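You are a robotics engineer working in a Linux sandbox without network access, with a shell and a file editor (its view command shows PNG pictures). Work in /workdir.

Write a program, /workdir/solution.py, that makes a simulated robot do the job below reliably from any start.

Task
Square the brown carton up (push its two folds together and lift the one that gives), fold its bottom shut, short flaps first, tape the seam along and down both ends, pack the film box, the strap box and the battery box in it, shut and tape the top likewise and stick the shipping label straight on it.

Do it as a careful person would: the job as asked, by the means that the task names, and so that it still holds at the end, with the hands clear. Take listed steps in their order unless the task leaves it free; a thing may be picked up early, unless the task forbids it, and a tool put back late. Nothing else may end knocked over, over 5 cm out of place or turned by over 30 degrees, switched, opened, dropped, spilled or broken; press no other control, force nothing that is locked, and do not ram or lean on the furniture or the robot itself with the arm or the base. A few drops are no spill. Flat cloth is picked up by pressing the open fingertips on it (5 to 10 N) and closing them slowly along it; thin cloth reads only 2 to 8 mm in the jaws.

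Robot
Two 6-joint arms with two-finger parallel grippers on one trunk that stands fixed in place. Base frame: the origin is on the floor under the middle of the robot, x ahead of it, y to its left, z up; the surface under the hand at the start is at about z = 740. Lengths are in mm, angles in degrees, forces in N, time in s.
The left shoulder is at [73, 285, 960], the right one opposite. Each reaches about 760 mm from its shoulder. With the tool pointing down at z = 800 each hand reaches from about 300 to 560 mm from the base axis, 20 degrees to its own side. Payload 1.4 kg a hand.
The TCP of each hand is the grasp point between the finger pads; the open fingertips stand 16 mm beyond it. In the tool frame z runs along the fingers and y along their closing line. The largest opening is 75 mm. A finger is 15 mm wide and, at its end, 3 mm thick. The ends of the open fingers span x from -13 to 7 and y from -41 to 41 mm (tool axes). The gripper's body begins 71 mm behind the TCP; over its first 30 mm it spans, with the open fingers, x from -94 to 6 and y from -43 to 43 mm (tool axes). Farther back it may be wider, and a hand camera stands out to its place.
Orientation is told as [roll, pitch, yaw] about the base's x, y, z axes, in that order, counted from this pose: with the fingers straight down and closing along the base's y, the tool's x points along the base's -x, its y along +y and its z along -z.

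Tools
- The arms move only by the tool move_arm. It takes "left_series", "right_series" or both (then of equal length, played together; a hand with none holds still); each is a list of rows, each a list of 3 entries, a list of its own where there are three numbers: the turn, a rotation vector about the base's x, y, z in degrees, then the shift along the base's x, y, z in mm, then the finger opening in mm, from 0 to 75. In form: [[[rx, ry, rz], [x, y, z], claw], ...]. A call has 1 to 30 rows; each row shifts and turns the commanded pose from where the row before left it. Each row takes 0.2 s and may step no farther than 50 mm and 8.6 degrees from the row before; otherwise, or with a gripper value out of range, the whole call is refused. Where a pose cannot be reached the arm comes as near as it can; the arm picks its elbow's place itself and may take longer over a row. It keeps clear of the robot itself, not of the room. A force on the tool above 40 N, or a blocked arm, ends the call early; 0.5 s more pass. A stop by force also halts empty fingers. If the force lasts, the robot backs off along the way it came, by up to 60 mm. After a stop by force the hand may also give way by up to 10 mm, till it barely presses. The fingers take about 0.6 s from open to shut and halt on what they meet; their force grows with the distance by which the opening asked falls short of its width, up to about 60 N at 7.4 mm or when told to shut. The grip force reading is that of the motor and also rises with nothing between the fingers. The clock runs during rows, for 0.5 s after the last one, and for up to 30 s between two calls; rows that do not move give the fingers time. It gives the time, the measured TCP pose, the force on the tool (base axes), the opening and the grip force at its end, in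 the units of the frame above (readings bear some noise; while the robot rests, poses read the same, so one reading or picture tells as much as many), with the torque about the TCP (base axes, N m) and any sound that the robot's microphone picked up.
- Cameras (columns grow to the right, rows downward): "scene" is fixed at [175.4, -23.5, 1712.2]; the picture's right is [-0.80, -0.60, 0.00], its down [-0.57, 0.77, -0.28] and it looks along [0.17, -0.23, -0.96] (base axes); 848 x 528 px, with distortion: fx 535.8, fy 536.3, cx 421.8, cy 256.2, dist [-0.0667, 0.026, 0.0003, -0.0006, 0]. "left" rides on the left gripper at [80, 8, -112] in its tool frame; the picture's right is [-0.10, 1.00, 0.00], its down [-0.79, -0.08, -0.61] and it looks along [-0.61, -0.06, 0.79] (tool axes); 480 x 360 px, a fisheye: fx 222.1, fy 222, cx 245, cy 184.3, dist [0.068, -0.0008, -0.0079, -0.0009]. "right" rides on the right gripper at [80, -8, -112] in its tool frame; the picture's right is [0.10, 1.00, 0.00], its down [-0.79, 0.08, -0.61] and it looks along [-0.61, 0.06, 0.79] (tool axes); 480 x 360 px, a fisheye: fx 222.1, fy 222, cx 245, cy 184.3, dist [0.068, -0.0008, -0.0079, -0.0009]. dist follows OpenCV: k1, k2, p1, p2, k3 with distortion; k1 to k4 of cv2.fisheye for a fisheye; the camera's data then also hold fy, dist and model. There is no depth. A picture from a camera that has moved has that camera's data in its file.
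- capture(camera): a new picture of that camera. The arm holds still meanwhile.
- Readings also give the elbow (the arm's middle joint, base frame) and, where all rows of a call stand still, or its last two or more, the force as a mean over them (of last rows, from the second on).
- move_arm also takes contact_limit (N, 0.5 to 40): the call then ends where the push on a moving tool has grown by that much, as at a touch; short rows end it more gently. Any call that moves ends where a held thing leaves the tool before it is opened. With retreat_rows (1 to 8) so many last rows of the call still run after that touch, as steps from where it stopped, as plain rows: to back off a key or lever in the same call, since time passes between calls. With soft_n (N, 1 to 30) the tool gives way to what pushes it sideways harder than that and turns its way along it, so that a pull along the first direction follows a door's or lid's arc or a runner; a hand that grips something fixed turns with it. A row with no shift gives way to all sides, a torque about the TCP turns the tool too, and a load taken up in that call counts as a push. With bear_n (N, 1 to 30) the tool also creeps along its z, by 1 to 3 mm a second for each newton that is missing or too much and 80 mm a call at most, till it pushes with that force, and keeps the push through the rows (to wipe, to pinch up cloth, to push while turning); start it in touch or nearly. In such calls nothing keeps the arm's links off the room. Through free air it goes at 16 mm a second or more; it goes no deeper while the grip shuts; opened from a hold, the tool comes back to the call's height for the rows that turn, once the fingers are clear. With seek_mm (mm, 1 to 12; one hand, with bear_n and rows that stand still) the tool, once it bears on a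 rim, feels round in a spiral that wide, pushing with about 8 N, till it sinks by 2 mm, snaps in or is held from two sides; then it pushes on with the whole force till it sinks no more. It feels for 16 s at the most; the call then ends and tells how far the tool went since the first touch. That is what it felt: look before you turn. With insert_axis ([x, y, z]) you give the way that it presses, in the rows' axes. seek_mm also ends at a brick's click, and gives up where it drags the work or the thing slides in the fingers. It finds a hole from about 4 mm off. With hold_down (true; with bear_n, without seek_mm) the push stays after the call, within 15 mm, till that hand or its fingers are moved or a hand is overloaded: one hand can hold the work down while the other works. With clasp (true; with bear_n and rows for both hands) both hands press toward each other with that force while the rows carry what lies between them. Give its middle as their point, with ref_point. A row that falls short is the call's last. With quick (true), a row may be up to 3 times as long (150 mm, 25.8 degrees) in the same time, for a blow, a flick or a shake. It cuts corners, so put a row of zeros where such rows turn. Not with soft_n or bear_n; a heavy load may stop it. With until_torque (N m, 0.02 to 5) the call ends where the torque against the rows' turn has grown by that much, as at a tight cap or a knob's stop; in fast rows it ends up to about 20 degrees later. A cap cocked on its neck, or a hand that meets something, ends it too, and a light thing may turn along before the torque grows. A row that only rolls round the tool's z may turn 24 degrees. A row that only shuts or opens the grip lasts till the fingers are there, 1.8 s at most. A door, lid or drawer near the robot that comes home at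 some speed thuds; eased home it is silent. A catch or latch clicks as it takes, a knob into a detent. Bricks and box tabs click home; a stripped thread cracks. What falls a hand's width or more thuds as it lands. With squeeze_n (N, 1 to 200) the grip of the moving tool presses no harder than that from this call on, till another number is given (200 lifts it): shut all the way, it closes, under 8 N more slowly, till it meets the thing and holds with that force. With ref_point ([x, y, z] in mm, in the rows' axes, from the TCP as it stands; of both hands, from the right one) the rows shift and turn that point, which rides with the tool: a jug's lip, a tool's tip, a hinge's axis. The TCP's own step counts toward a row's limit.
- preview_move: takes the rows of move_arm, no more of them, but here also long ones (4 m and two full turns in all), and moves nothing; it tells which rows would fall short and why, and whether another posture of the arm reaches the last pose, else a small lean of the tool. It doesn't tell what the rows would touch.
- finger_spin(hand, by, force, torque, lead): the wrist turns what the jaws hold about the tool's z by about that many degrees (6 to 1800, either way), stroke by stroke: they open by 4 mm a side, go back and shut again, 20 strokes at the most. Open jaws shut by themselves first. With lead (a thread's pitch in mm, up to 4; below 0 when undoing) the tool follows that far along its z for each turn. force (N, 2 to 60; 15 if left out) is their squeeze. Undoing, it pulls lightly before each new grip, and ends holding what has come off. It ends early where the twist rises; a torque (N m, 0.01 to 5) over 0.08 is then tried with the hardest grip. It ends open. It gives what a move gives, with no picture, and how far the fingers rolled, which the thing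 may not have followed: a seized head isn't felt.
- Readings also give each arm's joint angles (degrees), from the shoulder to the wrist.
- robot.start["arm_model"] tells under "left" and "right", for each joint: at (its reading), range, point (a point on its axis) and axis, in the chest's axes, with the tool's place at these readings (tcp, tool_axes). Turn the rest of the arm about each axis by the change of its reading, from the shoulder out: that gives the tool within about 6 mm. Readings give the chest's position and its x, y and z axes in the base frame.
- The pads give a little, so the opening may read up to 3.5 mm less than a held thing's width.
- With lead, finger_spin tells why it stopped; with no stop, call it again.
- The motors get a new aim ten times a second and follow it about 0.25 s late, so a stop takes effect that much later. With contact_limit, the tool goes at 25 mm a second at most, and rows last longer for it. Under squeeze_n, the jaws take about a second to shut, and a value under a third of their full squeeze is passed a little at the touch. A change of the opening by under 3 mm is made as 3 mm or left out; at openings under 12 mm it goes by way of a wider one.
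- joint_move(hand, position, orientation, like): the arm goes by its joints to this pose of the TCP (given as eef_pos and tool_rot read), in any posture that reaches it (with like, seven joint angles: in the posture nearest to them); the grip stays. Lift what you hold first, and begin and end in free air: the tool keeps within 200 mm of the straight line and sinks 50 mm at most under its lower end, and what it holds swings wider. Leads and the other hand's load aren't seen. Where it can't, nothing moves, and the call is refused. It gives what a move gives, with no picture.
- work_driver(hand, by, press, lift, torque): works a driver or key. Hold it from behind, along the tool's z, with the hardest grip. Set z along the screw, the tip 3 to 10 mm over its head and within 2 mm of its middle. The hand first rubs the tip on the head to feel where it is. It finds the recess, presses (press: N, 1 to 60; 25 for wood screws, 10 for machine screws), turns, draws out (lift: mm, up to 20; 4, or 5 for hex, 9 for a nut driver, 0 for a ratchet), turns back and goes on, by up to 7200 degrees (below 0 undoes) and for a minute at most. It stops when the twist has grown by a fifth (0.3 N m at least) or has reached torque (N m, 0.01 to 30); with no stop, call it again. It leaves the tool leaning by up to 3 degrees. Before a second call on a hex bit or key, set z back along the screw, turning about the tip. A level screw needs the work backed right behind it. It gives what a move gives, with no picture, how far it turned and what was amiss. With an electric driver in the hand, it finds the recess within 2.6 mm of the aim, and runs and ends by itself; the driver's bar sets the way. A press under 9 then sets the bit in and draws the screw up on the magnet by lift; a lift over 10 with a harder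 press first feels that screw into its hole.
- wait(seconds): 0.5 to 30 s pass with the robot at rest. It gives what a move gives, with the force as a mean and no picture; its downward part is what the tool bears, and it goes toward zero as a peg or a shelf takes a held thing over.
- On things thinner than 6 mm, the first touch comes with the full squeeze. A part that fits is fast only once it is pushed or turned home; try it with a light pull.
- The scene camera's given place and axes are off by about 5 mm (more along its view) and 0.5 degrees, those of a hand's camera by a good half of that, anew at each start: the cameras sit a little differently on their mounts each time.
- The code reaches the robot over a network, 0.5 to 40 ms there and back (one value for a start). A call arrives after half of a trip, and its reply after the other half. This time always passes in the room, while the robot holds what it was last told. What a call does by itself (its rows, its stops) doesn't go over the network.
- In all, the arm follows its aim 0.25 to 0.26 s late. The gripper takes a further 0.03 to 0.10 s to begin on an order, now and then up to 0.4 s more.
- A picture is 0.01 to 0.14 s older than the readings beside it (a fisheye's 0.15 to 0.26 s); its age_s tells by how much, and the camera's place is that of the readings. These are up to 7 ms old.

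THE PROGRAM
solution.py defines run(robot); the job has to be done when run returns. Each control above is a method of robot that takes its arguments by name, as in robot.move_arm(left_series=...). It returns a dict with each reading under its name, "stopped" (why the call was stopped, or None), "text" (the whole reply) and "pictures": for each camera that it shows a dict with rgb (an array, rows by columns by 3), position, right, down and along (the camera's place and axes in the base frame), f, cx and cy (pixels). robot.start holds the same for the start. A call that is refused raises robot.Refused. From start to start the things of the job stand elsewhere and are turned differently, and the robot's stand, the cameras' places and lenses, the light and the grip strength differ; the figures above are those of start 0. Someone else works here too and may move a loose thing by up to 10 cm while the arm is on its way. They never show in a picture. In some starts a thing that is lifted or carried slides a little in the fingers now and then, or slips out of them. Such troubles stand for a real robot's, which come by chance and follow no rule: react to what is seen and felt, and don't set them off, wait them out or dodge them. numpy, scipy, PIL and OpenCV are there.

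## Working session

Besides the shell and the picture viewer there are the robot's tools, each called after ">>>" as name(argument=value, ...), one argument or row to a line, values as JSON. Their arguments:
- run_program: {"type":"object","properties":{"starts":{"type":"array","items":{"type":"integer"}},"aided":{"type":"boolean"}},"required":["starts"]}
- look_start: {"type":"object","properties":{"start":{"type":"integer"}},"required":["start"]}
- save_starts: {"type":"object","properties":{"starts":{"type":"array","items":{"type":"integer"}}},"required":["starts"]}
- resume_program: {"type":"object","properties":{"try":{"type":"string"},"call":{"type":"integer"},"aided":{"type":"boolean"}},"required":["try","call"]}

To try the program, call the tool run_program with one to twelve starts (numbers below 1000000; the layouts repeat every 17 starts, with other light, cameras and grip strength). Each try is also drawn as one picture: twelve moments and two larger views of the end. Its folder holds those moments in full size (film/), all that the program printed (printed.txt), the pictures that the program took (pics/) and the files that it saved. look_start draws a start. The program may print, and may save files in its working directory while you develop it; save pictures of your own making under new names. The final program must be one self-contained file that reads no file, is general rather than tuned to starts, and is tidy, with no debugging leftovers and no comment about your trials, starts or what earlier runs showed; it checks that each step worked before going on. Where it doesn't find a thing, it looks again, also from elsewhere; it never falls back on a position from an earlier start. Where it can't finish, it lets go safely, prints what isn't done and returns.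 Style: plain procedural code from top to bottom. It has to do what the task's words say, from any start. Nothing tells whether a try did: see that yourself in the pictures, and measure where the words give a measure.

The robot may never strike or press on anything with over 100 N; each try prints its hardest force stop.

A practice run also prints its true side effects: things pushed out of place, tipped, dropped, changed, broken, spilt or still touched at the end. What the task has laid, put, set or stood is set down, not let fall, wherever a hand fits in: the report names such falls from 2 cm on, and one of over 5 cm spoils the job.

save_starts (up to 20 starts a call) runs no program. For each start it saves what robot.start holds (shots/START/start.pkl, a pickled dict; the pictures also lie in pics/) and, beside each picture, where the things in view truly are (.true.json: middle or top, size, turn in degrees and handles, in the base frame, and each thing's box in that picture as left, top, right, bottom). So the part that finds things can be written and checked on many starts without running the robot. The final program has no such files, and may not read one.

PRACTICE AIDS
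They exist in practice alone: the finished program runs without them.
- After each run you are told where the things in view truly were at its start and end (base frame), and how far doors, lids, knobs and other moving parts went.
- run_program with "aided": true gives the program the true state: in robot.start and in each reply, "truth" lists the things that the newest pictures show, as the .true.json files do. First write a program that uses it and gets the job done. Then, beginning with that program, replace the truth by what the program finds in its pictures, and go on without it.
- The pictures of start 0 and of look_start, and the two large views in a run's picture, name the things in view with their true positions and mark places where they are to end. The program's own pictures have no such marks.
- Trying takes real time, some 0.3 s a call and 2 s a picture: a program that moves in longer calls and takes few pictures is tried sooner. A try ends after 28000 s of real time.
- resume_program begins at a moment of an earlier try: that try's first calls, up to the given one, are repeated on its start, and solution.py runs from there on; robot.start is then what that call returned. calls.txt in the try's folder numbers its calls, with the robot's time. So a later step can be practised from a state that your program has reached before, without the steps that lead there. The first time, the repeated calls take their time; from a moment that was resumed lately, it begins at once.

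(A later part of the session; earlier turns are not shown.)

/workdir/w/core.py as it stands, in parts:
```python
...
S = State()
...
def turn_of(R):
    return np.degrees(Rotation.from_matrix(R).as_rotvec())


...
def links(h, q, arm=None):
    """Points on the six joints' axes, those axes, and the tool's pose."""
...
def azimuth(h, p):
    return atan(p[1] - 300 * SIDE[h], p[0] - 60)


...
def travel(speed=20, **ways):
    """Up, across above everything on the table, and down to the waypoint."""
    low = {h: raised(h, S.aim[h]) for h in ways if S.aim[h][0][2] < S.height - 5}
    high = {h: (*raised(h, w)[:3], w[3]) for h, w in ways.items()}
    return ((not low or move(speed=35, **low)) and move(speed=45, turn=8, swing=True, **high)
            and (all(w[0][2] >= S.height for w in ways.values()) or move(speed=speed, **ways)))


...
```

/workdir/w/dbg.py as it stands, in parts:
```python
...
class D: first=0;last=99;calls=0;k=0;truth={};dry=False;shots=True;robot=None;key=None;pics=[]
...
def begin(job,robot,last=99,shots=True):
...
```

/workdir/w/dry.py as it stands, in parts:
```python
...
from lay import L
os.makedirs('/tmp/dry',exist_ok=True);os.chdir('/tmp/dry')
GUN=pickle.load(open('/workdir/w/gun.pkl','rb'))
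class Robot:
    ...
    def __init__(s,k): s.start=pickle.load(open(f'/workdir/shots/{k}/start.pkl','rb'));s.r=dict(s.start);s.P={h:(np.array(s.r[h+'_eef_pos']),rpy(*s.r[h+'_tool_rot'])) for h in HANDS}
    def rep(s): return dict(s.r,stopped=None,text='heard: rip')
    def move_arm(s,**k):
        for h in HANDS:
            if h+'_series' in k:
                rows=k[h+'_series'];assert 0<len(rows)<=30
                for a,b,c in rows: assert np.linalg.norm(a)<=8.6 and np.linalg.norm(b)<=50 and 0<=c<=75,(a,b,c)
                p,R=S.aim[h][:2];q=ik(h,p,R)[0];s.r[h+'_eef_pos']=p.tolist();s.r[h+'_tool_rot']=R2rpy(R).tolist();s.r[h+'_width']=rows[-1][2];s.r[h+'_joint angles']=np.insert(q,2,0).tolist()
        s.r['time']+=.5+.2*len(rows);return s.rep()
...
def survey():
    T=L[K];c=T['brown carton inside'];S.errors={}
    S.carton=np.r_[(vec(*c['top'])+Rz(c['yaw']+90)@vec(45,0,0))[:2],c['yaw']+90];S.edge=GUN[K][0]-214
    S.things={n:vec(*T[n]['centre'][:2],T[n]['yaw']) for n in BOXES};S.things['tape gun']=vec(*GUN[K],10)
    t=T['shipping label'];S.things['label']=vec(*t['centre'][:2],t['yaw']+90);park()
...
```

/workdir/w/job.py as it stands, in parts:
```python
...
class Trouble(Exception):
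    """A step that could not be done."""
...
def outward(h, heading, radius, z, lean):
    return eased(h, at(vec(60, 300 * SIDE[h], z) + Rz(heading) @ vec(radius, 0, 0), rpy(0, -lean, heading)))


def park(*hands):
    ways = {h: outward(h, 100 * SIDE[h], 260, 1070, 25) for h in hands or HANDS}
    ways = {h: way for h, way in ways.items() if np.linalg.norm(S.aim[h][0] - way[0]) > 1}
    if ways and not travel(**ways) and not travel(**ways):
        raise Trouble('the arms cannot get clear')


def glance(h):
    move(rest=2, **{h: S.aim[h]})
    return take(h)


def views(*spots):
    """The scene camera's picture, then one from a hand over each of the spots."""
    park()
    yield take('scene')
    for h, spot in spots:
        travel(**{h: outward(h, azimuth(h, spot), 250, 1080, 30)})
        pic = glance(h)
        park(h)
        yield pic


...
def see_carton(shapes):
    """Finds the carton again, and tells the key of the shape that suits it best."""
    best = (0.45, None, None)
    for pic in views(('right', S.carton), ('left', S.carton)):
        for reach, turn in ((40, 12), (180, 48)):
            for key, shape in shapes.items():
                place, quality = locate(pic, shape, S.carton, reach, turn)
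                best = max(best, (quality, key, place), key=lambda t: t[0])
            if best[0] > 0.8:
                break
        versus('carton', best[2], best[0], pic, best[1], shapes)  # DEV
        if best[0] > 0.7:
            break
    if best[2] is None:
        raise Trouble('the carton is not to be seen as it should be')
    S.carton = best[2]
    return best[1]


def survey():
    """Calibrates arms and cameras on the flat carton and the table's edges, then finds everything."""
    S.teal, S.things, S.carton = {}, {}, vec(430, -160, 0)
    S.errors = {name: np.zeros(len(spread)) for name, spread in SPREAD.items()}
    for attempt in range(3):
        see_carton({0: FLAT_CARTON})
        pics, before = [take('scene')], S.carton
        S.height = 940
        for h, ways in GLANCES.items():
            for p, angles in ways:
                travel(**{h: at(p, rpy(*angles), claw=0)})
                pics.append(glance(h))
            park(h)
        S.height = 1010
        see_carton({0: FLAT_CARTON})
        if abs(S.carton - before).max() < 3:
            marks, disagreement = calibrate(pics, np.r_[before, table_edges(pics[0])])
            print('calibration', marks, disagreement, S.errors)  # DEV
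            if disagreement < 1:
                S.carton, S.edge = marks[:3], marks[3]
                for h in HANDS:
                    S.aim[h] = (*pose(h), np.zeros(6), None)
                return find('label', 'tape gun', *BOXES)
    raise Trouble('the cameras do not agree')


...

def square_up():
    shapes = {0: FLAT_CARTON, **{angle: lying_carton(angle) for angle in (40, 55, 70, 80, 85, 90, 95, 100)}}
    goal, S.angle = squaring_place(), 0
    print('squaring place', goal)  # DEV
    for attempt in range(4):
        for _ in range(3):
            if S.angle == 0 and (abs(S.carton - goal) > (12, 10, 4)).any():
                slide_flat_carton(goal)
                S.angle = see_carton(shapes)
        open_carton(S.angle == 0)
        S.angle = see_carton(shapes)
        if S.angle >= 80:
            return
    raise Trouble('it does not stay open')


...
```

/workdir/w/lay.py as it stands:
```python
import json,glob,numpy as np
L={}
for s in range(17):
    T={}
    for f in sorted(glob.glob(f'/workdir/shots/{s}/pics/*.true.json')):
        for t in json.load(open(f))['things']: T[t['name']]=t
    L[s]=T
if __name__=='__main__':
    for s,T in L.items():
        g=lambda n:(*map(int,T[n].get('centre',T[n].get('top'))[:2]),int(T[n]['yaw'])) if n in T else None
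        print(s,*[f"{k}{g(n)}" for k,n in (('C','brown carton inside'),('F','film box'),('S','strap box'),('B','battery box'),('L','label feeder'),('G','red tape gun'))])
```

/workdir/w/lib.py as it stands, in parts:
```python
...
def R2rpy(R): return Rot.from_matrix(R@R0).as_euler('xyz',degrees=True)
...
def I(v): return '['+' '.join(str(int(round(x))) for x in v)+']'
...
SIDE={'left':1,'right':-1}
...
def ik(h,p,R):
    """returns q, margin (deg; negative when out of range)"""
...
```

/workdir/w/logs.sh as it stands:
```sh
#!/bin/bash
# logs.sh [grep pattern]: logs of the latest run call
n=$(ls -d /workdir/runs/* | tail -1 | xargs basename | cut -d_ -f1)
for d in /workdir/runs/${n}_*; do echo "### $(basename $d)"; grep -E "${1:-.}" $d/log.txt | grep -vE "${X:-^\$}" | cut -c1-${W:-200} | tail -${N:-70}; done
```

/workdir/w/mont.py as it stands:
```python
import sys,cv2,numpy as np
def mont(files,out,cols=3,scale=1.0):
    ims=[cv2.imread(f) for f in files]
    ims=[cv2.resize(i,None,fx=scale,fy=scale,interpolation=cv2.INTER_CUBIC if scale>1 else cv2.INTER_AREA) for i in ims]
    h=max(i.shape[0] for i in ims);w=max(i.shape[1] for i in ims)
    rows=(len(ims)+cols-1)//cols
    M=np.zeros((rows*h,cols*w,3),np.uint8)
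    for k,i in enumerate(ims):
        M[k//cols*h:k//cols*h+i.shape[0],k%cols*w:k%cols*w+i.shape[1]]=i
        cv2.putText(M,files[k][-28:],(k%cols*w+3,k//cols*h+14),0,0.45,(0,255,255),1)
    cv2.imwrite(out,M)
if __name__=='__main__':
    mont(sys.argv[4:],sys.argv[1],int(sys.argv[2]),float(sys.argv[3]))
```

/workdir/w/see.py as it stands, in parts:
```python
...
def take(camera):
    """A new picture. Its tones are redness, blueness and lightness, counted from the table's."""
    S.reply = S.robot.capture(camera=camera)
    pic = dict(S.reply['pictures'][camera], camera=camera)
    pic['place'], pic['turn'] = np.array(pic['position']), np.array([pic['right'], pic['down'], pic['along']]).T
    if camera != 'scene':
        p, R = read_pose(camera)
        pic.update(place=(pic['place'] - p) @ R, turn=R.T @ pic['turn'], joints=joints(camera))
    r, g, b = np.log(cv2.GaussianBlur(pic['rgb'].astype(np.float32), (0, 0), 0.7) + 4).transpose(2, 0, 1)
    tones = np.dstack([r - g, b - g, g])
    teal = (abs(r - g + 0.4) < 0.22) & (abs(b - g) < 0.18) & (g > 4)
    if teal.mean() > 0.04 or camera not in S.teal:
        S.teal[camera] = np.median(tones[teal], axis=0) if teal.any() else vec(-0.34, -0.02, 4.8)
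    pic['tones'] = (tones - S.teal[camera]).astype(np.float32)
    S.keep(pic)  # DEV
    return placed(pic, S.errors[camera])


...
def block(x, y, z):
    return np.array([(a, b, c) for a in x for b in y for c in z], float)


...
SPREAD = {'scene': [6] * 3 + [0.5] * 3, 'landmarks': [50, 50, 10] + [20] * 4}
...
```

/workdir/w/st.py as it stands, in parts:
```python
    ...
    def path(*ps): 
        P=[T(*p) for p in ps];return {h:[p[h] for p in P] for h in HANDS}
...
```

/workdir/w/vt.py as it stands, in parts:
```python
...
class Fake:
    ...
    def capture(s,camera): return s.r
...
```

>>> run_program(
  starts=[18,24,29],
  aided=true,
)

```text
start 18: the program crashed; ended at 9 s after 6 calls; force stops 0; side effects: none; picture: runs/072_start18/film.png
truly, at the start (base frame, mm): brown carton middle [489.0, -273.0, 742.0], turned -110.0 degrees; film box middle [607.0, -103.0, 759.0], turned -176.0 degrees; brown carton inside top [447.0, -258.0, 818.0], turned -110.0 degrees; strap box middle [463.0, -73.0, 760.0], turned 5.0 degrees; battery box middle [518.0, 119.0, 755.0], turned 5.0 degrees; shipping label middle [705.0, 29.0, 815.0], turned -98.0 degrees; brown carton back bottom flap middle [355.0, -384.0, 751.0], turned to 0.0 degrees (shut 90.0, open 0.0); brown carton front bottom flap middle [406.0, -243.0, 742.0], turned to 0.0 degrees (shut 90.0, open 0.0); brown carton right bottom flap middle [347.0, -418.0, 744.0], turned to -0.0 degrees (shut 90.0, open 0.0); brown carton left bottom flap middle [421.0, -211.0, 748.0], turned to 0.0 degrees (shut 90.0, open 0.0); brown carton back wall middle [439.0, -414.0, 751.0], turned to 178.0 degrees (shut 90.0, open 0.0); brown carton right wall middle [427.0, -447.0, 744.0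], turned to 2.0 degrees (shut 90.0, open 0.0); brown carton left wall middle [501.0, -240.0, 748.0], turned to 2.0 degrees (shut 90.0, open 0.0); brown carton back top flap middle [522.0, -444.0, 751.0], turned to 0.0 degrees (shut 90.0, open 0.0); brown carton front top flap middle [573.0, -303.0, 742.0], turned to 0.0 degrees (shut 90.0, open 0.0); brown carton right top flap middle [507.0, -476.0, 744.0], turned to -0.0 degrees (shut 90.0, open 0.0)
truly, at the end (base frame, mm): brown carton middle [489.0, -273.0, 742.0], turned -110.0 degrees; film box middle [607.0, -103.0, 759.0], turned -176.0 degrees; brown carton inside top [447.0, -258.0, 818.0], turned -110.0 degrees; strap box middle [463.0, -73.0, 760.0], turned 5.0 degrees; battery box middle [518.0, 119.0, 755.0], turned 5.0 degrees; shipping label middle [705.0, 29.0, 815.0], turned -98.0 degrees; brown carton left bottom flap middle [421.0, -211.0, 748.0], turned to 0.0 degrees (shut 90.0, open 0.0); brown carton front bottom flap middle [406.0, -243.0, 742.0], turned to 0.0 degrees (shut 90.0, open 0.0); brown carton back bottom flap middle [355.0, -384.0, 751.0], turned to 0.0 degrees (shut 90.0, open 0.0); brown carton left wall middle [501.0, -240.0, 748.0], turned to 2.0 degrees (shut 90.0, open 0.0); brown carton right bottom flap middle [347.0, -418.0, 744.0], turned to -0.0 degrees (shut 90.0, open 0.0); brown carton back wall middle [439.0, -414.0, 751.0], turned to 178.0 degrees (shut 90.0, open 0.0); brown carton right wall middle [427.0, -447.0, 744.0], turned to 2.0 degrees (shut 90.0, open 0.0); brown carton left top flap middle [581.0, -269.0, 748.0], turned to 0.0 degrees (shut 90.0, open 0.0); brown carton front top flap middle [573.0, -303.0, 742.0], turned to 0.0 degrees (shut 90.0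, open 0.0)
truly, parts that move: brown carton back bottom flap turns from 90 (shut) to 0 (open) degrees: 0 at the start, 0 to 0 on the way, 0 at the end; brown carton front bottom flap turns from 90 (shut) to 0 (open) degrees: 0 at the start, 0 to 0 on the way, 0 at the end; brown carton right bottom flap turns from 90 (shut) to 0 (open) degrees: -0 at the start, -0 to -0 on the way, -0 at the end; brown carton left bottom flap turns from 90 (shut) to 0 (open) degrees: 0 at the start, 0 to 0 on the way, 0 at the end; brown carton back wall turns from 90 (shut) to 0 (open) degrees: 178 at the start, 178 to 178 on the way, 178 at the end; brown carton right wall turns from 90 (shut) to 0 (open) degrees: 2 at the start, 2 to 2 on the way, 2 at the end; brown carton left wall turns from 90 (shut) to 0 (open) degrees: 2 at the start, 2 to 2 on the way, 2 at the end; brown carton back top flap turns from 90 (shut) to 0 (open) degrees: 0 at the start, 0 to 0 on the way, 0 at the end
Traceback (most recent call last):
  File "/workdir/w/dbg.py", line 25, in begin
    try: job.run(Counted(robot))
         ~~~~~~~^^^^^^^^^^^^^^^^
  File "/workdir/w/job.py", line 291, in run
    step()
    ~~~~^^
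  File "/workdir/w/job.py", line 109, in survey
    see_carton({0: FLAT_CARTON})
    ~~~~~~~~~~^^^^^^^^^^^^^^^^^^
  File "/workdir/w/job.py", line 88, in see_carton
    for pic in views(('right', S.carton), ('left', S.carton)):
               ~~~~~^^^^^^^^^^^^^^^^^^^^^^^^^^^^^^^^^^^^^^^^^
  File "/workdir/w/job.py", line 42, in views
    pic = glance(h)
  File "/workdir/w/job.py", line 33, in glance
    return take(h)
  File "/workdir/w/see.py", line 34, in take
    p, R = read_pose(camera)
           ~~~~~~~~~^^^^^^^^
  File "/workdir/w/core.py", line 154, in read_pose
    return np.array(S.reply[h + '_eef_pos']), rpy(*S.reply[h + '_tool_rot'])
                    ~~~~~~~^^^^^^^^^^^^^^^^
KeyError: 'right_eef_pos'

During handling of the above exception, another exception occurred:

Traceback (most recent call last):
  File "solution.py", line 3, in run
    def run(robot): dbg.begin(job,robot,2,True)
                    ~~~~~~~~~^^^^^^^^^^^^^^^^^^
  File "/workdir/w/dbg.py", line 28, in begin
    print('END t',S.reply['time'],'calls',D.calls)
                  ~~~~~~~^^^^^^^^
KeyError: 'time'

start 24: the program crashed; ended at 16 s after 9 calls; force stops 0; side effects: none; picture: runs/072_start24/film.png
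truly, at the start (base frame, mm): brown carton middle [391.0, -138.0, 742.0], turned -86.0 degrees; film box middle [529.0, 60.0, 759.0], turned 175.0 degrees; brown carton inside top [346.0, -141.0, 818.0], turned -86.0 degrees; strap box middle [367.0, 78.0, 760.0], turned 55.0 degrees; battery box middle [363.0, 308.0, 755.0], turned 100.0 degrees; shipping label middle [500.0, 229.0, 815.0], turned -72.0 degrees; brown carton front bottom flap middle [302.0, -144.0, 742.0], turned to 0.0 degrees (shut 90.0, open 0.0); brown carton left wall middle [388.0, -103.0, 748.0], turned to 2.0 degrees (shut 90.0, open 0.0); brown carton left bottom flap middle [304.0, -109.0, 748.0], turned to 0.0 degrees (shut 90.0, open 0.0); brown carton back wall middle [401.0, -288.0, 751.0], turned to 178.0 degrees (shut 90.0, open 0.0); brown carton back bottom flap middle [313.0, -294.0, 751.0], turned to 0.0 degrees (shut 90.0, open 0.0); brown carton left top flap middle [473.0, -97.0, 748.0], turned to 0.0 degrees (shut 90.0, open 0.0); brown carton front top flap middle [480.0, -132.0, 742.0], turned to 0.0 degrees (shut 90.0, open 0.0); brown carton back top flap middle [490.0, -281.0, 751.0], turned to 0.0 degrees (shut 90.0, open 0.0); red tape gun middle [414.0, -516.0, 769.0], turned 10.0 degrees; carton leaflet middle [739.0, -114.0, 873.0], turned -79.0 degrees
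truly, at the end (base frame, mm): brown carton middle [391.0, -138.0, 742.0], turned -86.0 degrees; film box middle [529.0, 60.0, 759.0], turned 175.0 degrees; brown carton inside top [346.0, -141.0, 818.0], turned -86.0 degrees; strap box middle [367.0, 78.0, 760.0], turned 55.0 degrees; battery box middle [363.0, 308.0, 755.0], turned 100.0 degrees; shipping label middle [500.0, 229.0, 815.0], turned -72.0 degrees; brown carton left bottom flap middle [304.0, -109.0, 748.0], turned to 0.0 degrees (shut 90.0, open 0.0); brown carton left wall middle [388.0, -103.0, 748.0], turned to 2.0 degrees (shut 90.0, open 0.0); brown carton front bottom flap middle [302.0, -144.0, 742.0], turned to 0.0 degrees (shut 90.0, open 0.0); brown carton left top flap middle [473.0, -97.0, 748.0], turned to 0.0 degrees (shut 90.0, open 0.0); brown carton front top flap middle [480.0, -132.0, 742.0], turned to 0.0 degrees (shut 90.0, open 0.0); brown carton back bottom flap middle [313.0, -294.0, 751.0], turned to 0.0 degrees (shut 90.0, open 0.0); brown carton back wall middle [401.0, -288.0, 751.0], turned to 178.0 degrees (shut 90.0, open 0.0); brown carton back top flap middle [490.0, -281.0, 751.0], turned to 0.0 degrees (shut 90.0, open 0.0); label feeder middle [525.0, 237.0, 777.0], turned -72.0 degrees; carton leaflet middle [739.0, -114.0, 873.0], turned -79.0 degrees
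truly, parts that move: brown carton front bottom flap turns from 90 (shut) to 0 (open) degrees: 0 at the start, 0 to 0 on the way, 0 at the end; brown carton left wall turns from 90 (shut) to 0 (open) degrees: 2 at the start, 2 to 2 on the way, 2 at the end; brown carton left bottom flap turns from 90 (shut) to 0 (open) degrees: 0 at the start, 0 to 0 on the way, 0 at the end; brown carton back wall turns from 90 (shut) to 0 (open) degrees: 178 at the start, 178 to 178 on the way, 178 at the end; brown carton back bottom flap turns from 90 (shut) to 0 (open) degrees: 0 at the start, 0 to 0 on the way, 0 at the end; brown carton left top flap turns from 90 (shut) to 0 (open) degrees: 0 at the start, 0 to 0 on the way, 0 at the end; brown carton front top flap turns from 90 (shut) to 0 (open) degrees: 0 at the start, 0 to 0 on the way, 0 at the end; brown carton back top flap turns from 90 (shut) to 0 (open) degrees: 0 at the start, 0 to 0 on the way, 0 at the end
Traceback (most recent call last):
  File "/workdir/w/dbg.py", line 25, in begin
    try: job.run(Counted(robot))
         ~~~~~~~^^^^^^^^^^^^^^^^
  File "/workdir/w/job.py", line 291, in run
    step()
    ~~~~^^
  File "/workdir/w/job.py", line 115, in survey
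    pics.append(glance(h))
                ~~~~~~^^^
  File "/workdir/w/job.py", line 33, in glance
    return take(h)
  File "/workdir/w/see.py", line 34, in take
    p, R = read_pose(camera)
           ~~~~~~~~~^^^^^^^^
  File "/workdir/w/core.py", line 154, in read_pose
    return np.array(S.reply[h + '_eef_pos']), rpy(*S.reply[h + '_tool_rot'])
                    ~~~~~~~^^^^^^^^^^^^^^^^
KeyError: 'left_eef_pos'

During handling of the above exception, another exception occurred:

Traceback (most recent call last):
  File "solution.py", line 3, in run
    def run(robot): dbg.begin(job,robot,2,True)
                    ~~~~~~~~~^^^^^^^^^^^^^^^^^^
  File "/workdir/w/dbg.py", line 28, in begin
    print('END t',S.reply['time'],'calls',D.calls)
                  ~~~~~~~^^^^^^^^
KeyError: 'time'

start 29: the program crashed; ended at 17 s after 9 calls; force stops 0; side effects: none; picture: runs/072_start29/film.png
truly, at the start (base frame, mm): brown carton middle [387.0, -297.0, 742.0], turned -107.0 degrees; film box middle [430.0, -77.0, 759.0], turned -96.0 degrees; brown carton inside top [345.0, -283.0, 818.0], turned -107.0 degrees; strap box middle [286.0, -63.0, 760.0], turned 106.0 degrees; battery box middle [329.0, 142.0, 755.0], turned -158.0 degrees; shipping label middle [528.0, 49.0, 815.0], turned -89.0 degrees; brown carton back wall middle [343.0, -440.0, 751.0], turned to 178.0 degrees (shut 90.0, open 0.0); brown carton back bottom flap middle [258.0, -413.0, 751.0], turned to 0.0 degrees (shut 90.0, open 0.0); brown carton right wall middle [332.0, -473.0, 744.0], turned to 2.0 degrees (shut 90.0, open 0.0); brown carton front bottom flap middle [302.0, -270.0, 742.0], turned to 0.0 degrees (shut 90.0, open 0.0); brown carton right bottom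 flap middle [251.0, -448.0, 744.0], turned to -0.0 degrees (shut 90.0, open 0.0); brown carton left wall middle [398.0, -263.0, 748.0], turned to 2.0 degrees (shut 90.0, open 0.0); brown carton left bottom flap middle [317.0, -238.0, 748.0], turned to 0.0 degrees (shut 90.0, open 0.0); brown carton back top flap middle [427.0, -466.0, 751.0], turned to 0.0 degrees (shut 90.0, open 0.0); brown carton right top flap middle [413.0, -498.0, 744.0], turned to -0.0 degrees (shut 90.0, open 0.0); brown carton front top flap middle [472.0, -323.0, 742.0], turned to 0.0 degrees (shut 90.0, open 0.0)
truly, at the end (base frame, mm): brown carton middle [387.0, -297.0, 742.0], turned -107.0 degrees; film box middle [430.0, -77.0, 759.0], turned -96.0 degrees; brown carton inside top [345.0, -283.0, 818.0], turned -107.0 degrees; strap box middle [286.0, -63.0, 760.0], turned 106.0 degrees; battery box middle [329.0, 142.0, 755.0], turned -158.0 degrees; shipping label middle [528.0, 49.0, 815.0], turned -89.0 degrees; brown carton left bottom flap middle [317.0, -238.0, 748.0], turned to 0.0 degrees (shut 90.0, open 0.0); label feeder middle [554.0, 50.0, 777.0], turned -89.0 degrees; brown carton left wall middle [398.0, -263.0, 748.0], turned to 2.0 degrees (shut 90.0, open 0.0); brown carton front bottom flap middle [302.0, -270.0, 742.0], turned to 0.0 degrees (shut 90.0, open 0.0); brown carton left top flap middle [479.0, -288.0, 748.0], turned to 0.0 degrees (shut 90.0, open 0.0); brown carton front top flap middle [472.0, -323.0, 742.0], turned to 0.0 degrees (shut 90.0, open 0.0); brown carton back bottom flap middle [258.0, -413.0, 751.0], turned to 0.0 degrees (shut 90.0, open 0.0); brown carton right bottom flap middle [251.0, -448.0, 744.0], turned to -0.0 degrees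 (shut 90.0, open 0.0); brown carton back wall middle [343.0, -440.0, 751.0], turned to 178.0 degrees (shut 90.0, open 0.0)
truly, parts that move: brown carton back wall turns from 90 (shut) to 0 (open) degrees: 178 at the start, 178 to 178 on the way, 178 at the end; brown carton back bottom flap turns from 90 (shut) to 0 (open) degrees: 0 at the start, 0 to 0 on the way, 0 at the end; brown carton right wall turns from 90 (shut) to 0 (open) degrees: 2 at the start, 2 to 2 on the way, 2 at the end; brown carton front bottom flap turns from 90 (shut) to 0 (open) degrees: 0 at the start, 0 to 0 on the way, 0 at the end; brown carton right bottom flap turns from 90 (shut) to 0 (open) degrees: -0 at the start, -0 to -0 on the way, -0 at the end; brown carton left wall turns from 90 (shut) to 0 (open) degrees: 2 at the start, 2 to 2 on the way, 2 at the end; brown carton left bottom flap turns from 90 (shut) to 0 (open) degrees: 0 at the start, 0 to 0 on the way, 0 at the end; brown carton back top flap turns from 90 (shut) to 0 (open) degrees: 0 at the start, 0 to 0 on the way, 0 at the end
Traceback (most recent call last):
  File "/workdir/w/dbg.py", line 25, in begin
    try: job.run(Counted(robot))
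         ~~~~~~~^^^^^^^^^^^^^^^^
  File "/workdir/w/job.py", line 291, in run
    step()
    ~~~~^^
  File "/workdir/w/job.py", line 115, in survey
    pics.append(glance(h))
                ~~~~~~^^^
  File "/workdir/w/job.py", line 33, in glance
    return take(h)
  File "/workdir/w/see.py", line 34, in take
    p, R = read_pose(camera)
           ~~~~~~~~~^^^^^^^^
  File "/workdir/w/core.py", line 154, in read_pose
    return np.array(S.reply[h + '_eef_pos']), rpy(*S.reply[h + '_tool_rot'])
                    ~~~~~~~^^^^^^^^^^^^^^^^
KeyError: 'left_eef_pos'

During handling of the above exception, another exception occurred:

Traceback (most recent call last):
  File "solution.py", line 3, in run
    def run(robot): dbg.begin(job,robot,2,True)
                    ~~~~~~~~~^^^^^^^^^^^^^^^^^^
  File "/workdir/w/dbg.py", line 28, in begin
    print('END t',S.reply['time'],'calls',D.calls)
                  ~~~~~~~^^^^^^^^
KeyError: 'time'
```

```bash
cd /workdir/w; ./logs.sh; python3 - <<'E'
s=open('see.py').read()
s=s.replace("""    S.reply = S.robot.capture(camera=camera)
    pic = dict(S.reply['pictures'][camera], camera=camera)""","""    pic = dict(S.robot.capture(camera=camera)['pictures'][camera], camera=camera)""")
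open('see.py','w').write(s)
E
cd ../runs; python3 ../w/mont.py ../w/a.png 2 0.7 $(ls 072_start18/pics/*scene*.png | tail -1) $(ls 072_start29/pics/*scene*.png | tail -1)
```

```text
### 072_start18
== step 0 call 0 t 0.0
  see carton nothing
### 072_start24
== step 0 call 0 t 0.0
  see carton scene [386 -146 4] q0.98 0  [391 -138 742] -86.0 0
### 072_start29
== step 0 call 0 t 0.0
  see carton scene [374 -302 -18] q0.92 0  [387 -297 742] -107.0 0
```

View /workdir/w/a.png

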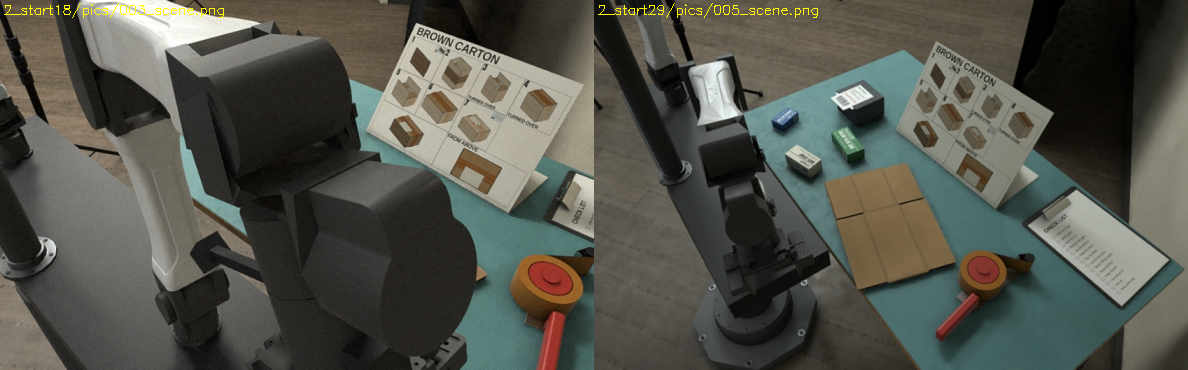

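```bash
cd /workdir; python3 - <<'E'
import json,glob,numpy as np
np.set_printoptions(precision=2,suppress=True)
seen=set()
for f in sorted(glob.glob('shots/*/pics/*scene.json')+glob.glob('runs/07*/pics/000_scene.json')):
    d=json.load(open(f));k=f.split('/')[1]
    print(k,np.round(d['position']).astype(int),np.array(d['along']),round(d.get('f',d.get('fx',0))))
E
```

```text
070_start17 [ 127  194 1783] [ 0.18 -0.38 -0.91] 620
070_start19 [  59  -36 2179] [ 0.29  0.01 -0.96] 676
070_start26 [ 146  103 1754] [ 0.21 -0.24 -0.95] 619
070_start27 [ 369  210 1839] [ 0.13 -0.34 -0.93] 571
070_start29 [ -76 -992 1753] [ 0.39  0.54 -0.75] 676
070_start32 [ 359 -208 1812] [ 0.19  0.11 -0.98] 610
071_start21 [ 244  273 1718] [ 0.16 -0.3  -0.94] 573
071_start25 [ 219  227 1798] [ 0.2  -0.33 -0.92] 575
071_start33 [ 218 -611 1544] [ 0.32  0.51 -0.8 ] 676
072_start18 [-117 -638 1425] [ 0.58  0.51 -0.64] 653
072_start24 [ -57  350 1660] [ 0.46 -0.34 -0.82] 582
072_start29 [ -76 -992 1753] [ 0.39  0.54 -0.75] 676
0 [ 175  -24 1712] [ 0.17 -0.23 -0.96] 536
1 [ 254   57 1847] [ 0.26 -0.26 -0.93] 656
10 [ 368  110 1869] [ 0.13 -0.26 -0.96] 574
11 [ 323  -12 1780] [ 0.14 -0.01 -0.99] 544
12 [  34 -463 2074] [ 0.25  0.18 -0.95] 676
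13 [ 267  218 1815] [ 0.22 -0.38 -0.9 ] 588
14 [  81   34 1735] [ 0.24 -0.1  -0.96] 567
15 [ 380 -665 1487] [ 0.16  0.62 -0.77] 676
16 [  10  -10 2083] [ 0.33 -0.03 -0.94] 676
2 [  92  -21 2188] [ 0.28 -0.   -0.96] 676
3 [ 222  170 1814] [ 0.26 -0.29 -0.92] 659
4 [ 243 -132 1752] [ 0.2   0.12 -0.97] 612
5 [ 156  130 1798] [ 0.18 -0.22 -0.96] 444
6 [ 247 -268 1757] [ 0.24  0.11 -0.97] 676
7 [ 263 -337 1724] [ 0.2   0.22 -0.95] 646
8 [ 239   83 1825] [ 0.2  -0.01 -0.98] 640
9 [  10  117 1714] [ 0.43 -0.19 -0.88] 676
```

```bash
cd /workdir; python3 -c "
import cv2
im=cv2.imread('runs/072_start18/film.png');print(im.shape)
h=im.shape[0];cv2.imwrite('w/a.png',cv2.resize(im,None,fx=.6,fy=.6,interpolation=cv2.INTER_AREA))"; ls runs/072_start18/film
```

```text
(1000, 1280, 3)
00_0s.png
01_0s.png
02_4s.png
03_4s.png
04_4s.png
05_4s.png
06_9s.png
07_9s.png
08_9s.png
09_9s.png
10_9s.png
11_9s.png
```

View /workdir/w/a.png

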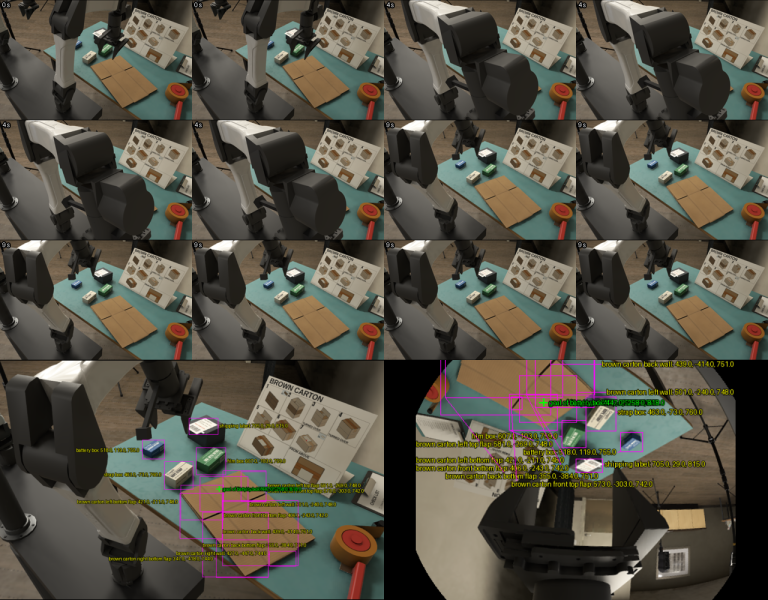

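```bash
cd /workdir/w; python3 - <<'E'
s=open('job.py').read()
a=s.index("def park(");b=s.index("def glance(")
s=s[:a]+'''def parking(h, eye):
    """The heading and radius at which an arm hides least of the work from the scene camera."""
    work = np.vstack([block(range(300, 601, 50), range(-650, 301, 50), (760,)), block(range(300, 551, 25), range(-425, -49, 25), (745, 950))])
    rays = (work - eye) / np.linalg.norm(work - eye, axis=1, keepdims=True)

    def hidden(way):
        P = np.vstack([links(h, ik(h, *way[:2])[0])[0][1:5], way[0]])
        balls = np.vstack([np.linspace(a, b, 6) for a, b in zip(P, P[1:])]) - eye
        return np.sum(np.linalg.norm(np.cross(rays[:, None], balls), axis=2).min(1) < 85)

    return min(((heading * SIDE[h], radius) for heading in (100, 80, 120, 60, 40, 20, 0, -20, -40) for radius in (260, 190)),
               key=lambda p: hidden(outward(h, *p, 1070, 25)))


def park(*hands):
    ways = {h: outward(h, *S.parking[h], 1070, 25) for h in hands or HANDS}
    ways = {h: way for h, way in ways.items() if np.linalg.norm(S.aim[h][0] - way[0]) > 1}
    if ways and not travel(**ways) and not travel(**ways):
        raise Trouble('the arms cannot get clear')


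'''+s[b:]
s=s.replace("outward(h, azimuth(h, spot), 250, 1080, 30)","outward(h, azimuth(h, spot), 230, 1060, 16)")
s=s.replace("""    S.errors = {name: np.zeros(len(spread)) for name, spread in SPREAD.items()}
""","""    S.errors = {name: np.zeros(len(spread)) for name, spread in SPREAD.items()}
    S.parking = {h: parking(h, np.array(S.robot.start['pictures']['scene']['position'])) for h in HANDS}
    print('parking', S.parking)  # DEV
""")
s=s.replace("for reach, turn in ((40, 12), (180, 48)):","for reach, turn in ((40, 12), (220, 48)):")
open('job.py','w').write(s)
s=open('dry.py').read()
s=s.replace("S.errors={}","S.errors={};S.parking={h:(100*SIDE[h],260) for h in HANDS}")
open('dry.py','w').write(s)
E
cat > smoke.py <<'E'
"""runs job.py with its real sight on an ideal robot that is shown recorded pictures: finds crashes only"""
import sys,os,pickle;sys.path.insert(0,'/workdir/w')
import job,dbg;from job import *
from lib import R2rpy
os.makedirs('/tmp/dry',exist_ok=True);os.chdir('/tmp/dry')
Dp=pickle.load(open('/workdir/runs/071_start21/D.pkl','rb'))
class Robot:
    Refused=ValueError
    def __init__(s): s.start=Dp[0];s.r=dict(s.start);s.n=dict(left=0,right=0)
    def rep(s): return dict(s.r,stopped=None,text='heard: rip')
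    def move_arm(s,**k):
        for h in HANDS:
            if h+'_series' in k:
                p,R=S.aim[h][:2];q=ik(h,p,R)[0];s.r[h+'_eef_pos']=p.tolist();s.r[h+'_tool_rot']=R2rpy(R).tolist();s.r[h+'_width']=k[h+'_series'][-1][2];s.r[h+'_joint angles']=np.insert(q,2,0).tolist()
        return s.rep()
    def wait(s,seconds): return s.rep()
    def capture(s,camera):
        if camera=='scene': return dict(pictures=dict(scene=Dp[1]['pic']),truth=Dp[1]['truth'])
        d=[d for d in Dp[2:] if d['cam']==camera][s.n[camera]*2%13];s.n[camera]+=1;h=camera
        S.reply.update({h+'_eef_pos':d['pose'][h][0],h+'_tool_rot':R2rpy(d['pose'][h][1]),h+'_joint angles':np.insert(d['q'][h],2,0)})
        return dict(pictures={h:d['pic']},truth=d['truth'])
sc=job.see_carton
def see_carton(shapes):
    f=sys._getframe(1).f_code.co_name
    if f=='survey': return sc(shapes)
    c=S.carton
    try: sc(shapes)
    except Trouble: pass
    S.carton=c
    if f=='square_up': return 0 if S.claw['right']==75 else 90
    return 90 if 90 in shapes else list(shapes)[0]
job.see_carton=see_carton;job.holds=lambda *a,**k:True
out=sys.stdout;dbg.ST='/tmp/dry/'
try: dbg.begin(job,Robot(),int(sys.argv[1]) if sys.argv[1:] else 99)
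finally: sys.stdout=out
os.system('head -12 log.txt|cut -c1-150; grep -E "==|Could|END|UNRE" log.txt')
E
python3 smoke.py; python3 - <<'E'
import sys;sys.path.insert(0,'/workdir/w')
from job import *
S.arm=dict(DRAWING)
for e in ((-117,-638,1425),(-76,-992,1753),(380,-665,1487),(218,-611,1544),(-57,350,1660),(175,-24,1712),(34,-463,2074),(263,-337,1724)):
    print(e,[parking(h,vec(*e)) for h in HANDS])
for r,z,l in ((230,1060,16),(260,1070,25),(190,1070,25)):
    w=outward('right',0,r,z,l);print(I(ik('right',*w[:2])[0]),I(turn_of(w[1]@DOWN.T)))
E
```

```text
== step 0 call 0 t 0.0
parking {'left': (100, 260), 'right': (-100, 260)}
  see carton scene [436 -98 3] q0.98 0  [429 -92 742] -87.0 0
  see carton scene [436 -98 3] q0.98 0  [429 -92 742] -87.0 0
calibration [ 430.5  -92.6    3.1  203.2  898.  -727.6  466.1] 0.2368202889573332 {'scene': array([-0. , -2.4, -8.3,  0.1,  0.2, -0. ]), 'landmarks': 
  see label scene [504 300 17] q0.85  true [504 303 815] -73.0
  see tape gun scene [415 -464 11] q0.80  true [414 -466 769] 10.0
  see film box scene [506 107 14] q0.85  true [505 111 759] 12.0
  see strap box scene [360 142 36] q0.96  true [359 144 760] 35.0
  see battery box scene [300 249 -76] q0.79  true [299 252 755] -76.0
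== step 1 call 53 t 0.0
squaring place [ 445. -100.    0.]
== step 0 call 0 t 0.0
== step 1 call 53 t 0.0
== step 2 call 93 t 0.0
END t 0.0 calls 111
(-117, -638, 1425) [(100, 260), (40, 190)]
(-76, -992, 1753) [(100, 260), (-120, 260)]
(380, -665, 1487) [(100, 260), (-100, 260)]
(218, -611, 1544) [(100, 260), (-100, 260)]
(-57, 350, 1660) [(80, 260), (-100, 260)]
(175, -24, 1712) [(100, 260), (-100, 260)]
(34, -463, 2074) [(100, 260), (-100, 260)]
(263, -337, 1724) [(100, 260), (-100, 260)]
[0 -11 96 80 90 0] [0 -16 0]
[0 -13 96 72 90 0] [0 -25 0]
[0 -27 104 77 90 0] [0 -25 0]
```

>>> run_program(
  starts=[18,24,29],
  aided=true,
)

```text
start 18: the program ran to its end; ended at 453 s after 214 calls; force stops 7, the hardest at 40 N; side effects: none; picture: runs/073_start18/film.png
truly, at the start (base frame, mm): brown carton middle [489.0, -273.0, 742.0], turned -110.0 degrees; film box middle [607.0, -103.0, 759.0], turned -176.0 degrees; brown carton inside top [447.0, -258.0, 818.0], turned -110.0 degrees; strap box middle [463.0, -73.0, 760.0], turned 5.0 degrees; battery box middle [518.0, 119.0, 755.0], turned 5.0 degrees; shipping label middle [705.0, 29.0, 815.0], turned -98.0 degrees; brown carton back bottom flap middle [355.0, -384.0, 751.0], turned to 0.0 degrees (shut 90.0, open 0.0); brown carton front bottom flap middle [406.0, -243.0, 742.0], turned to 0.0 degrees (shut 90.0, open 0.0); brown carton right bottom flap middle [347.0, -418.0, 744.0], turned to -0.0 degrees (shut 90.0, open 0.0); brown carton left bottom flap middle [421.0, -211.0, 748.0], turned to 0.0 degrees (shut 90.0, open 0.0); brown carton back wall middle [439.0, -414.0, 751.0], turned to 178.0 degrees (shut 90.0, open 0.0); brown carton right wall middle [427.0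, -447.0, 744.0], turned to 2.0 degrees (shut 90.0, open 0.0); brown carton left wall middle [501.0, -240.0, 748.0], turned to 2.0 degrees (shut 90.0, open 0.0); brown carton back top flap middle [522.0, -444.0, 751.0], turned to 0.0 degrees (shut 90.0, open 0.0); brown carton front top flap middle [573.0, -303.0, 742.0], turned to 0.0 degrees (shut 90.0, open 0.0); brown carton right top flap middle [507.0, -476.0, 744.0], turned to -0.0 degrees (shut 90.0, open 0.0)
truly, at the end (base frame, mm): brown carton middle [353.0, -259.0, 866.0], turned -92.0 degrees; film box middle [610.0, -97.0, 759.0], turned 180.0 degrees; brown carton inside top [430.0, -262.0, 911.0], turned -92.0 degrees; strap box middle [469.0, -37.0, 760.0], turned 0.0 degrees; battery box middle [518.0, 119.0, 755.0], turned 5.0 degrees; shipping label middle [705.0, 29.0, 815.0], turned -98.0 degrees; brown carton front bottom flap middle [353.0, -259.0, 955.0], turned to 0.1 degrees (shut 90.0, open 0.0); brown carton left bottom flap middle [434.0, -149.0, 951.0], turned to 0.1 degrees (shut 90.0, open 0.0); brown carton left wall middle [434.0, -149.0, 866.0], turned to 90.9 degrees (shut 90.0, open 0.0); brown carton right bottom flap middle [426.0, -373.0, 951.0], turned to -0.6 degrees (shut 90.0, open 0.0); brown carton back bottom flap middle [507.0, -262.0, 955.0], turned to 0.3 degrees (shut 90.0, open 0.0); brown carton front top flap middle [353.0, -259.0, 778.0], turned to -0.2 degrees (shut 90.0, open 0.0); brown carton right wall middle [426.0, -372.0, 866.0], turned to 90.9 degrees (shut 90.0, open 0.0); brown carton left top flap middle [434.0, -149.0, 782.0], turned to 0.1 degrees (shut 90.0, open 0.0); brown carton back wall middle [507.0, -262.0, 866.0], turned to 89.1 degrees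 (shut 90.0, open 0.0); brown carton right top flap middle [426.0, -372.0, 782.0], turned to 0.0 degrees (shut 90.0, open 0.0)
truly, parts that move: brown carton back bottom flap turns from 90 (shut) to 0 (open) degrees: 0 at the start, -9.8 to 10.8 on the way, 0.3 at the end; brown carton front bottom flap turns from 90 (shut) to 0 (open) degrees: 0 at the start, 0 to 0.1 on the way, 0.1 at the end; brown carton right bottom flap turns from 90 (shut) to 0 (open) degrees: -0 at the start, -0.6 to -0 on the way, -0.6 at the end; brown carton left bottom flap turns from 90 (shut) to 0 (open) degrees: 0 at the start, 0 to 0.2 on the way, 0.1 at the end; brown carton back wall turns from 90 (shut) to 0 (open) degrees: 178 at the start, 45 to 178 on the way, 89.1 at the end; brown carton right wall turns from 90 (shut) to 0 (open) degrees: 2 at the start, 2 to 135 on the way, 90.9 at the end; brown carton left wall turns from 90 (shut) to 0 (open) degrees: 2 at the start, 2 to 135 on the way, 90.9 at the end; brown carton back top flap turns from 90 (shut) to 0 (open) degrees: 0 at the start, 0 to 6 on the way, 0.3 at the end

start 24: the program ran to its end; ended at 461 s after 197 calls; force stops 6, the hardest at 40 N; side effects: none; picture: runs/073_start24/film.png
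truly, at the start (base frame, mm): brown carton middle [391.0, -138.0, 742.0], turned -86.0 degrees; film box middle [529.0, 60.0, 759.0], turned 175.0 degrees; brown carton inside top [346.0, -141.0, 818.0], turned -86.0 degrees; strap box middle [367.0, 78.0, 760.0], turned 55.0 degrees; battery box middle [363.0, 308.0, 755.0], turned 100.0 degrees; shipping label middle [500.0, 229.0, 815.0], turned -72.0 degrees; brown carton front bottom flap middle [302.0, -144.0, 742.0], turned to 0.0 degrees (shut 90.0, open 0.0); brown carton left wall middle [388.0, -103.0, 748.0], turned to 2.0 degrees (shut 90.0, open 0.0); brown carton left bottom flap middle [304.0, -109.0, 748.0], turned to 0.0 degrees (shut 90.0, open 0.0); brown carton back wall middle [401.0, -288.0, 751.0], turned to 178.0 degrees (shut 90.0, open 0.0); brown carton back bottom flap middle [313.0, -294.0, 751.0], turned to 0.0 degrees (shut 90.0, open 0.0); brown carton left top flap middle [473.0, -97.0, 748.0], turned to 0.0 degrees (shut 90.0, open 0.0); brown carton front top flap middle [480.0, -132.0, 742.0], turned to 0.0 degrees (shut 90.0, open 0.0); brown carton back top flap middle [490.0, -281.0, 751.0], turned to 0.0 degrees (shut 90.0, open 0.0); red tape gun middle [414.0, -516.0, 769.0], turned 10.0 degrees; carton leaflet middle [739.0, -114.0, 873.0], turned -79.0 degrees
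truly, at the end (base frame, mm): brown carton middle [461.0, -102.0, 742.0], turned -94.0 degrees; film box middle [528.0, 68.0, 759.0], turned 179.0 degrees; brown carton inside top [416.0, -99.0, 818.0], turned -94.0 degrees; strap box middle [360.0, 94.0, 760.0], turned 55.0 degrees; battery box middle [363.0, 308.0, 755.0], turned 100.0 degrees; shipping label middle [500.0, 229.0, 815.0], turned -72.0 degrees
truly, parts that move: brown carton front bottom flap turns from 90 (shut) to 0 (open) degrees: 0 at the start, 0 to 0.3 on the way, 0.3 at the end; brown carton left wall turns from 90 (shut) to 0 (open) degrees: 2 at the start, 2 to 93.6 on the way, 34.4 at the end; brown carton left bottom flap turns from 90 (shut) to 0 (open) degrees: 0 at the start, 0 to 0.1 on the way, -0 at the end; brown carton back wall turns from 90 (shut) to 0 (open) degrees: 178 at the start, 86.4 to 178 on the way, 145.6 at the end; brown carton back bottom flap turns from 90 (shut) to 0 (open) degrees: 0 at the start, 0 to 0.3 on the way, 0.3 at the end; brown carton left top flap turns from 90 (shut) to 0 (open) degrees: 0 at the start, 0 to 0.1 on the way, 0.1 at the end; brown carton front top flap turns from 90 (shut) to 0 (open) degrees: 0 at the start, 0 to 0.5 on the way, 0.5 at the end; brown carton back top flap turns from 90 (shut) to 0 (open) degrees: 0 at the start, 0 to 0.3 on the way, 0.3 at the end

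start 29: the program ran to its end; ended at 346 s after 163 calls; force stops 1, the hardest at 40 N; side effects: none; picture: runs/073_start29/film.png
truly, at the start (base frame, mm): brown carton middle [387.0, -297.0, 742.0], turned -107.0 degrees; film box middle [430.0, -77.0, 759.0], turned -96.0 degrees; brown carton inside top [345.0, -283.0, 818.0], turned -107.0 degrees; strap box middle [286.0, -63.0, 760.0], turned 106.0 degrees; battery box middle [329.0, 142.0, 755.0], turned -158.0 degrees; shipping label middle [528.0, 49.0, 815.0], turned -89.0 degrees; brown carton back wall middle [343.0, -440.0, 751.0], turned to 178.0 degrees (shut 90.0, open 0.0); brown carton back bottom flap middle [258.0, -413.0, 751.0], turned to 0.0 degrees (shut 90.0, open 0.0); brown carton right wall middle [332.0, -473.0, 744.0], turned to 2.0 degrees (shut 90.0, open 0.0); brown carton front bottom flap middle [302.0, -270.0, 742.0], turned to 0.0 degrees (shut 90.0, open 0.0); brown carton right bottom flap middle [251.0, -448.0, 744.0], turned to -0.0 degrees (shut 90.0, open 0.0); brown carton left wall middle [398.0, -263.0, 748.0], turned to 2.0 degrees (shut 90.0, open 0.0); brown carton left bottom flap middle [317.0, -238.0, 748.0], turned to 0.0 degrees (shut 90.0, open 0.0); brown carton back top flap middle [427.0, -466.0, 751.0], turned to 0.0 degrees (shut 90.0, open 0.0); brown carton right top flap middle [413.0, -498.0, 744.0], turned to -0.0 degrees (shut 90.0, open 0.0); brown carton front top flap middle [472.0, -323.0, 742.0], turned to 0.0 degrees (shut 90.0, open 0.0)
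truly, at the end (base frame, mm): brown carton middle [361.0, -287.0, 866.0], turned -92.0 degrees; film box middle [414.0, -39.0, 759.0], turned -100.0 degrees; brown carton inside top [438.0, -290.0, 911.0], turned -92.0 degrees; strap box middle [286.0, -63.0, 760.0], turned 106.0 degrees; battery box middle [329.0, 142.0, 755.0], turned -158.0 degrees; shipping label middle [528.0, 49.0, 815.0], turned -89.0 degrees
truly, parts that move: brown carton back wall turns from 90 (shut) to 0 (open) degrees: 178 at the start, 45 to 178 on the way, 97.3 at the end; brown carton back bottom flap turns from 90 (shut) to 0 (open) degrees: 0 at the start, -18.1 to 11.7 on the way, 1 at the end; brown carton right wall turns from 90 (shut) to 0 (open) degrees: 2 at the start, 2 to 135 on the way, 82.7 at the end; brown carton front bottom flap turns from 90 (shut) to 0 (open) degrees: 0 at the start, 0 to 0.6 on the way, 0.5 at the end; brown carton right bottom flap turns from 90 (shut) to 0 (open) degrees: -0 at the start, -0 to 0.2 on the way, -0 at the end; brown carton left wall turns from 90 (shut) to 0 (open) degrees: 2 at the start, 2 to 135 on the way, 82.7 at the end; brown carton left bottom flap turns from 90 (shut) to 0 (open) degrees: 0 at the start, 0 to 2 on the way, 1.3 at the end; brown carton back top flap turns from 90 (shut) to 0 (open) degrees: 0 at the start, 0 to 1.9 on the way, 1.2 at the end
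```

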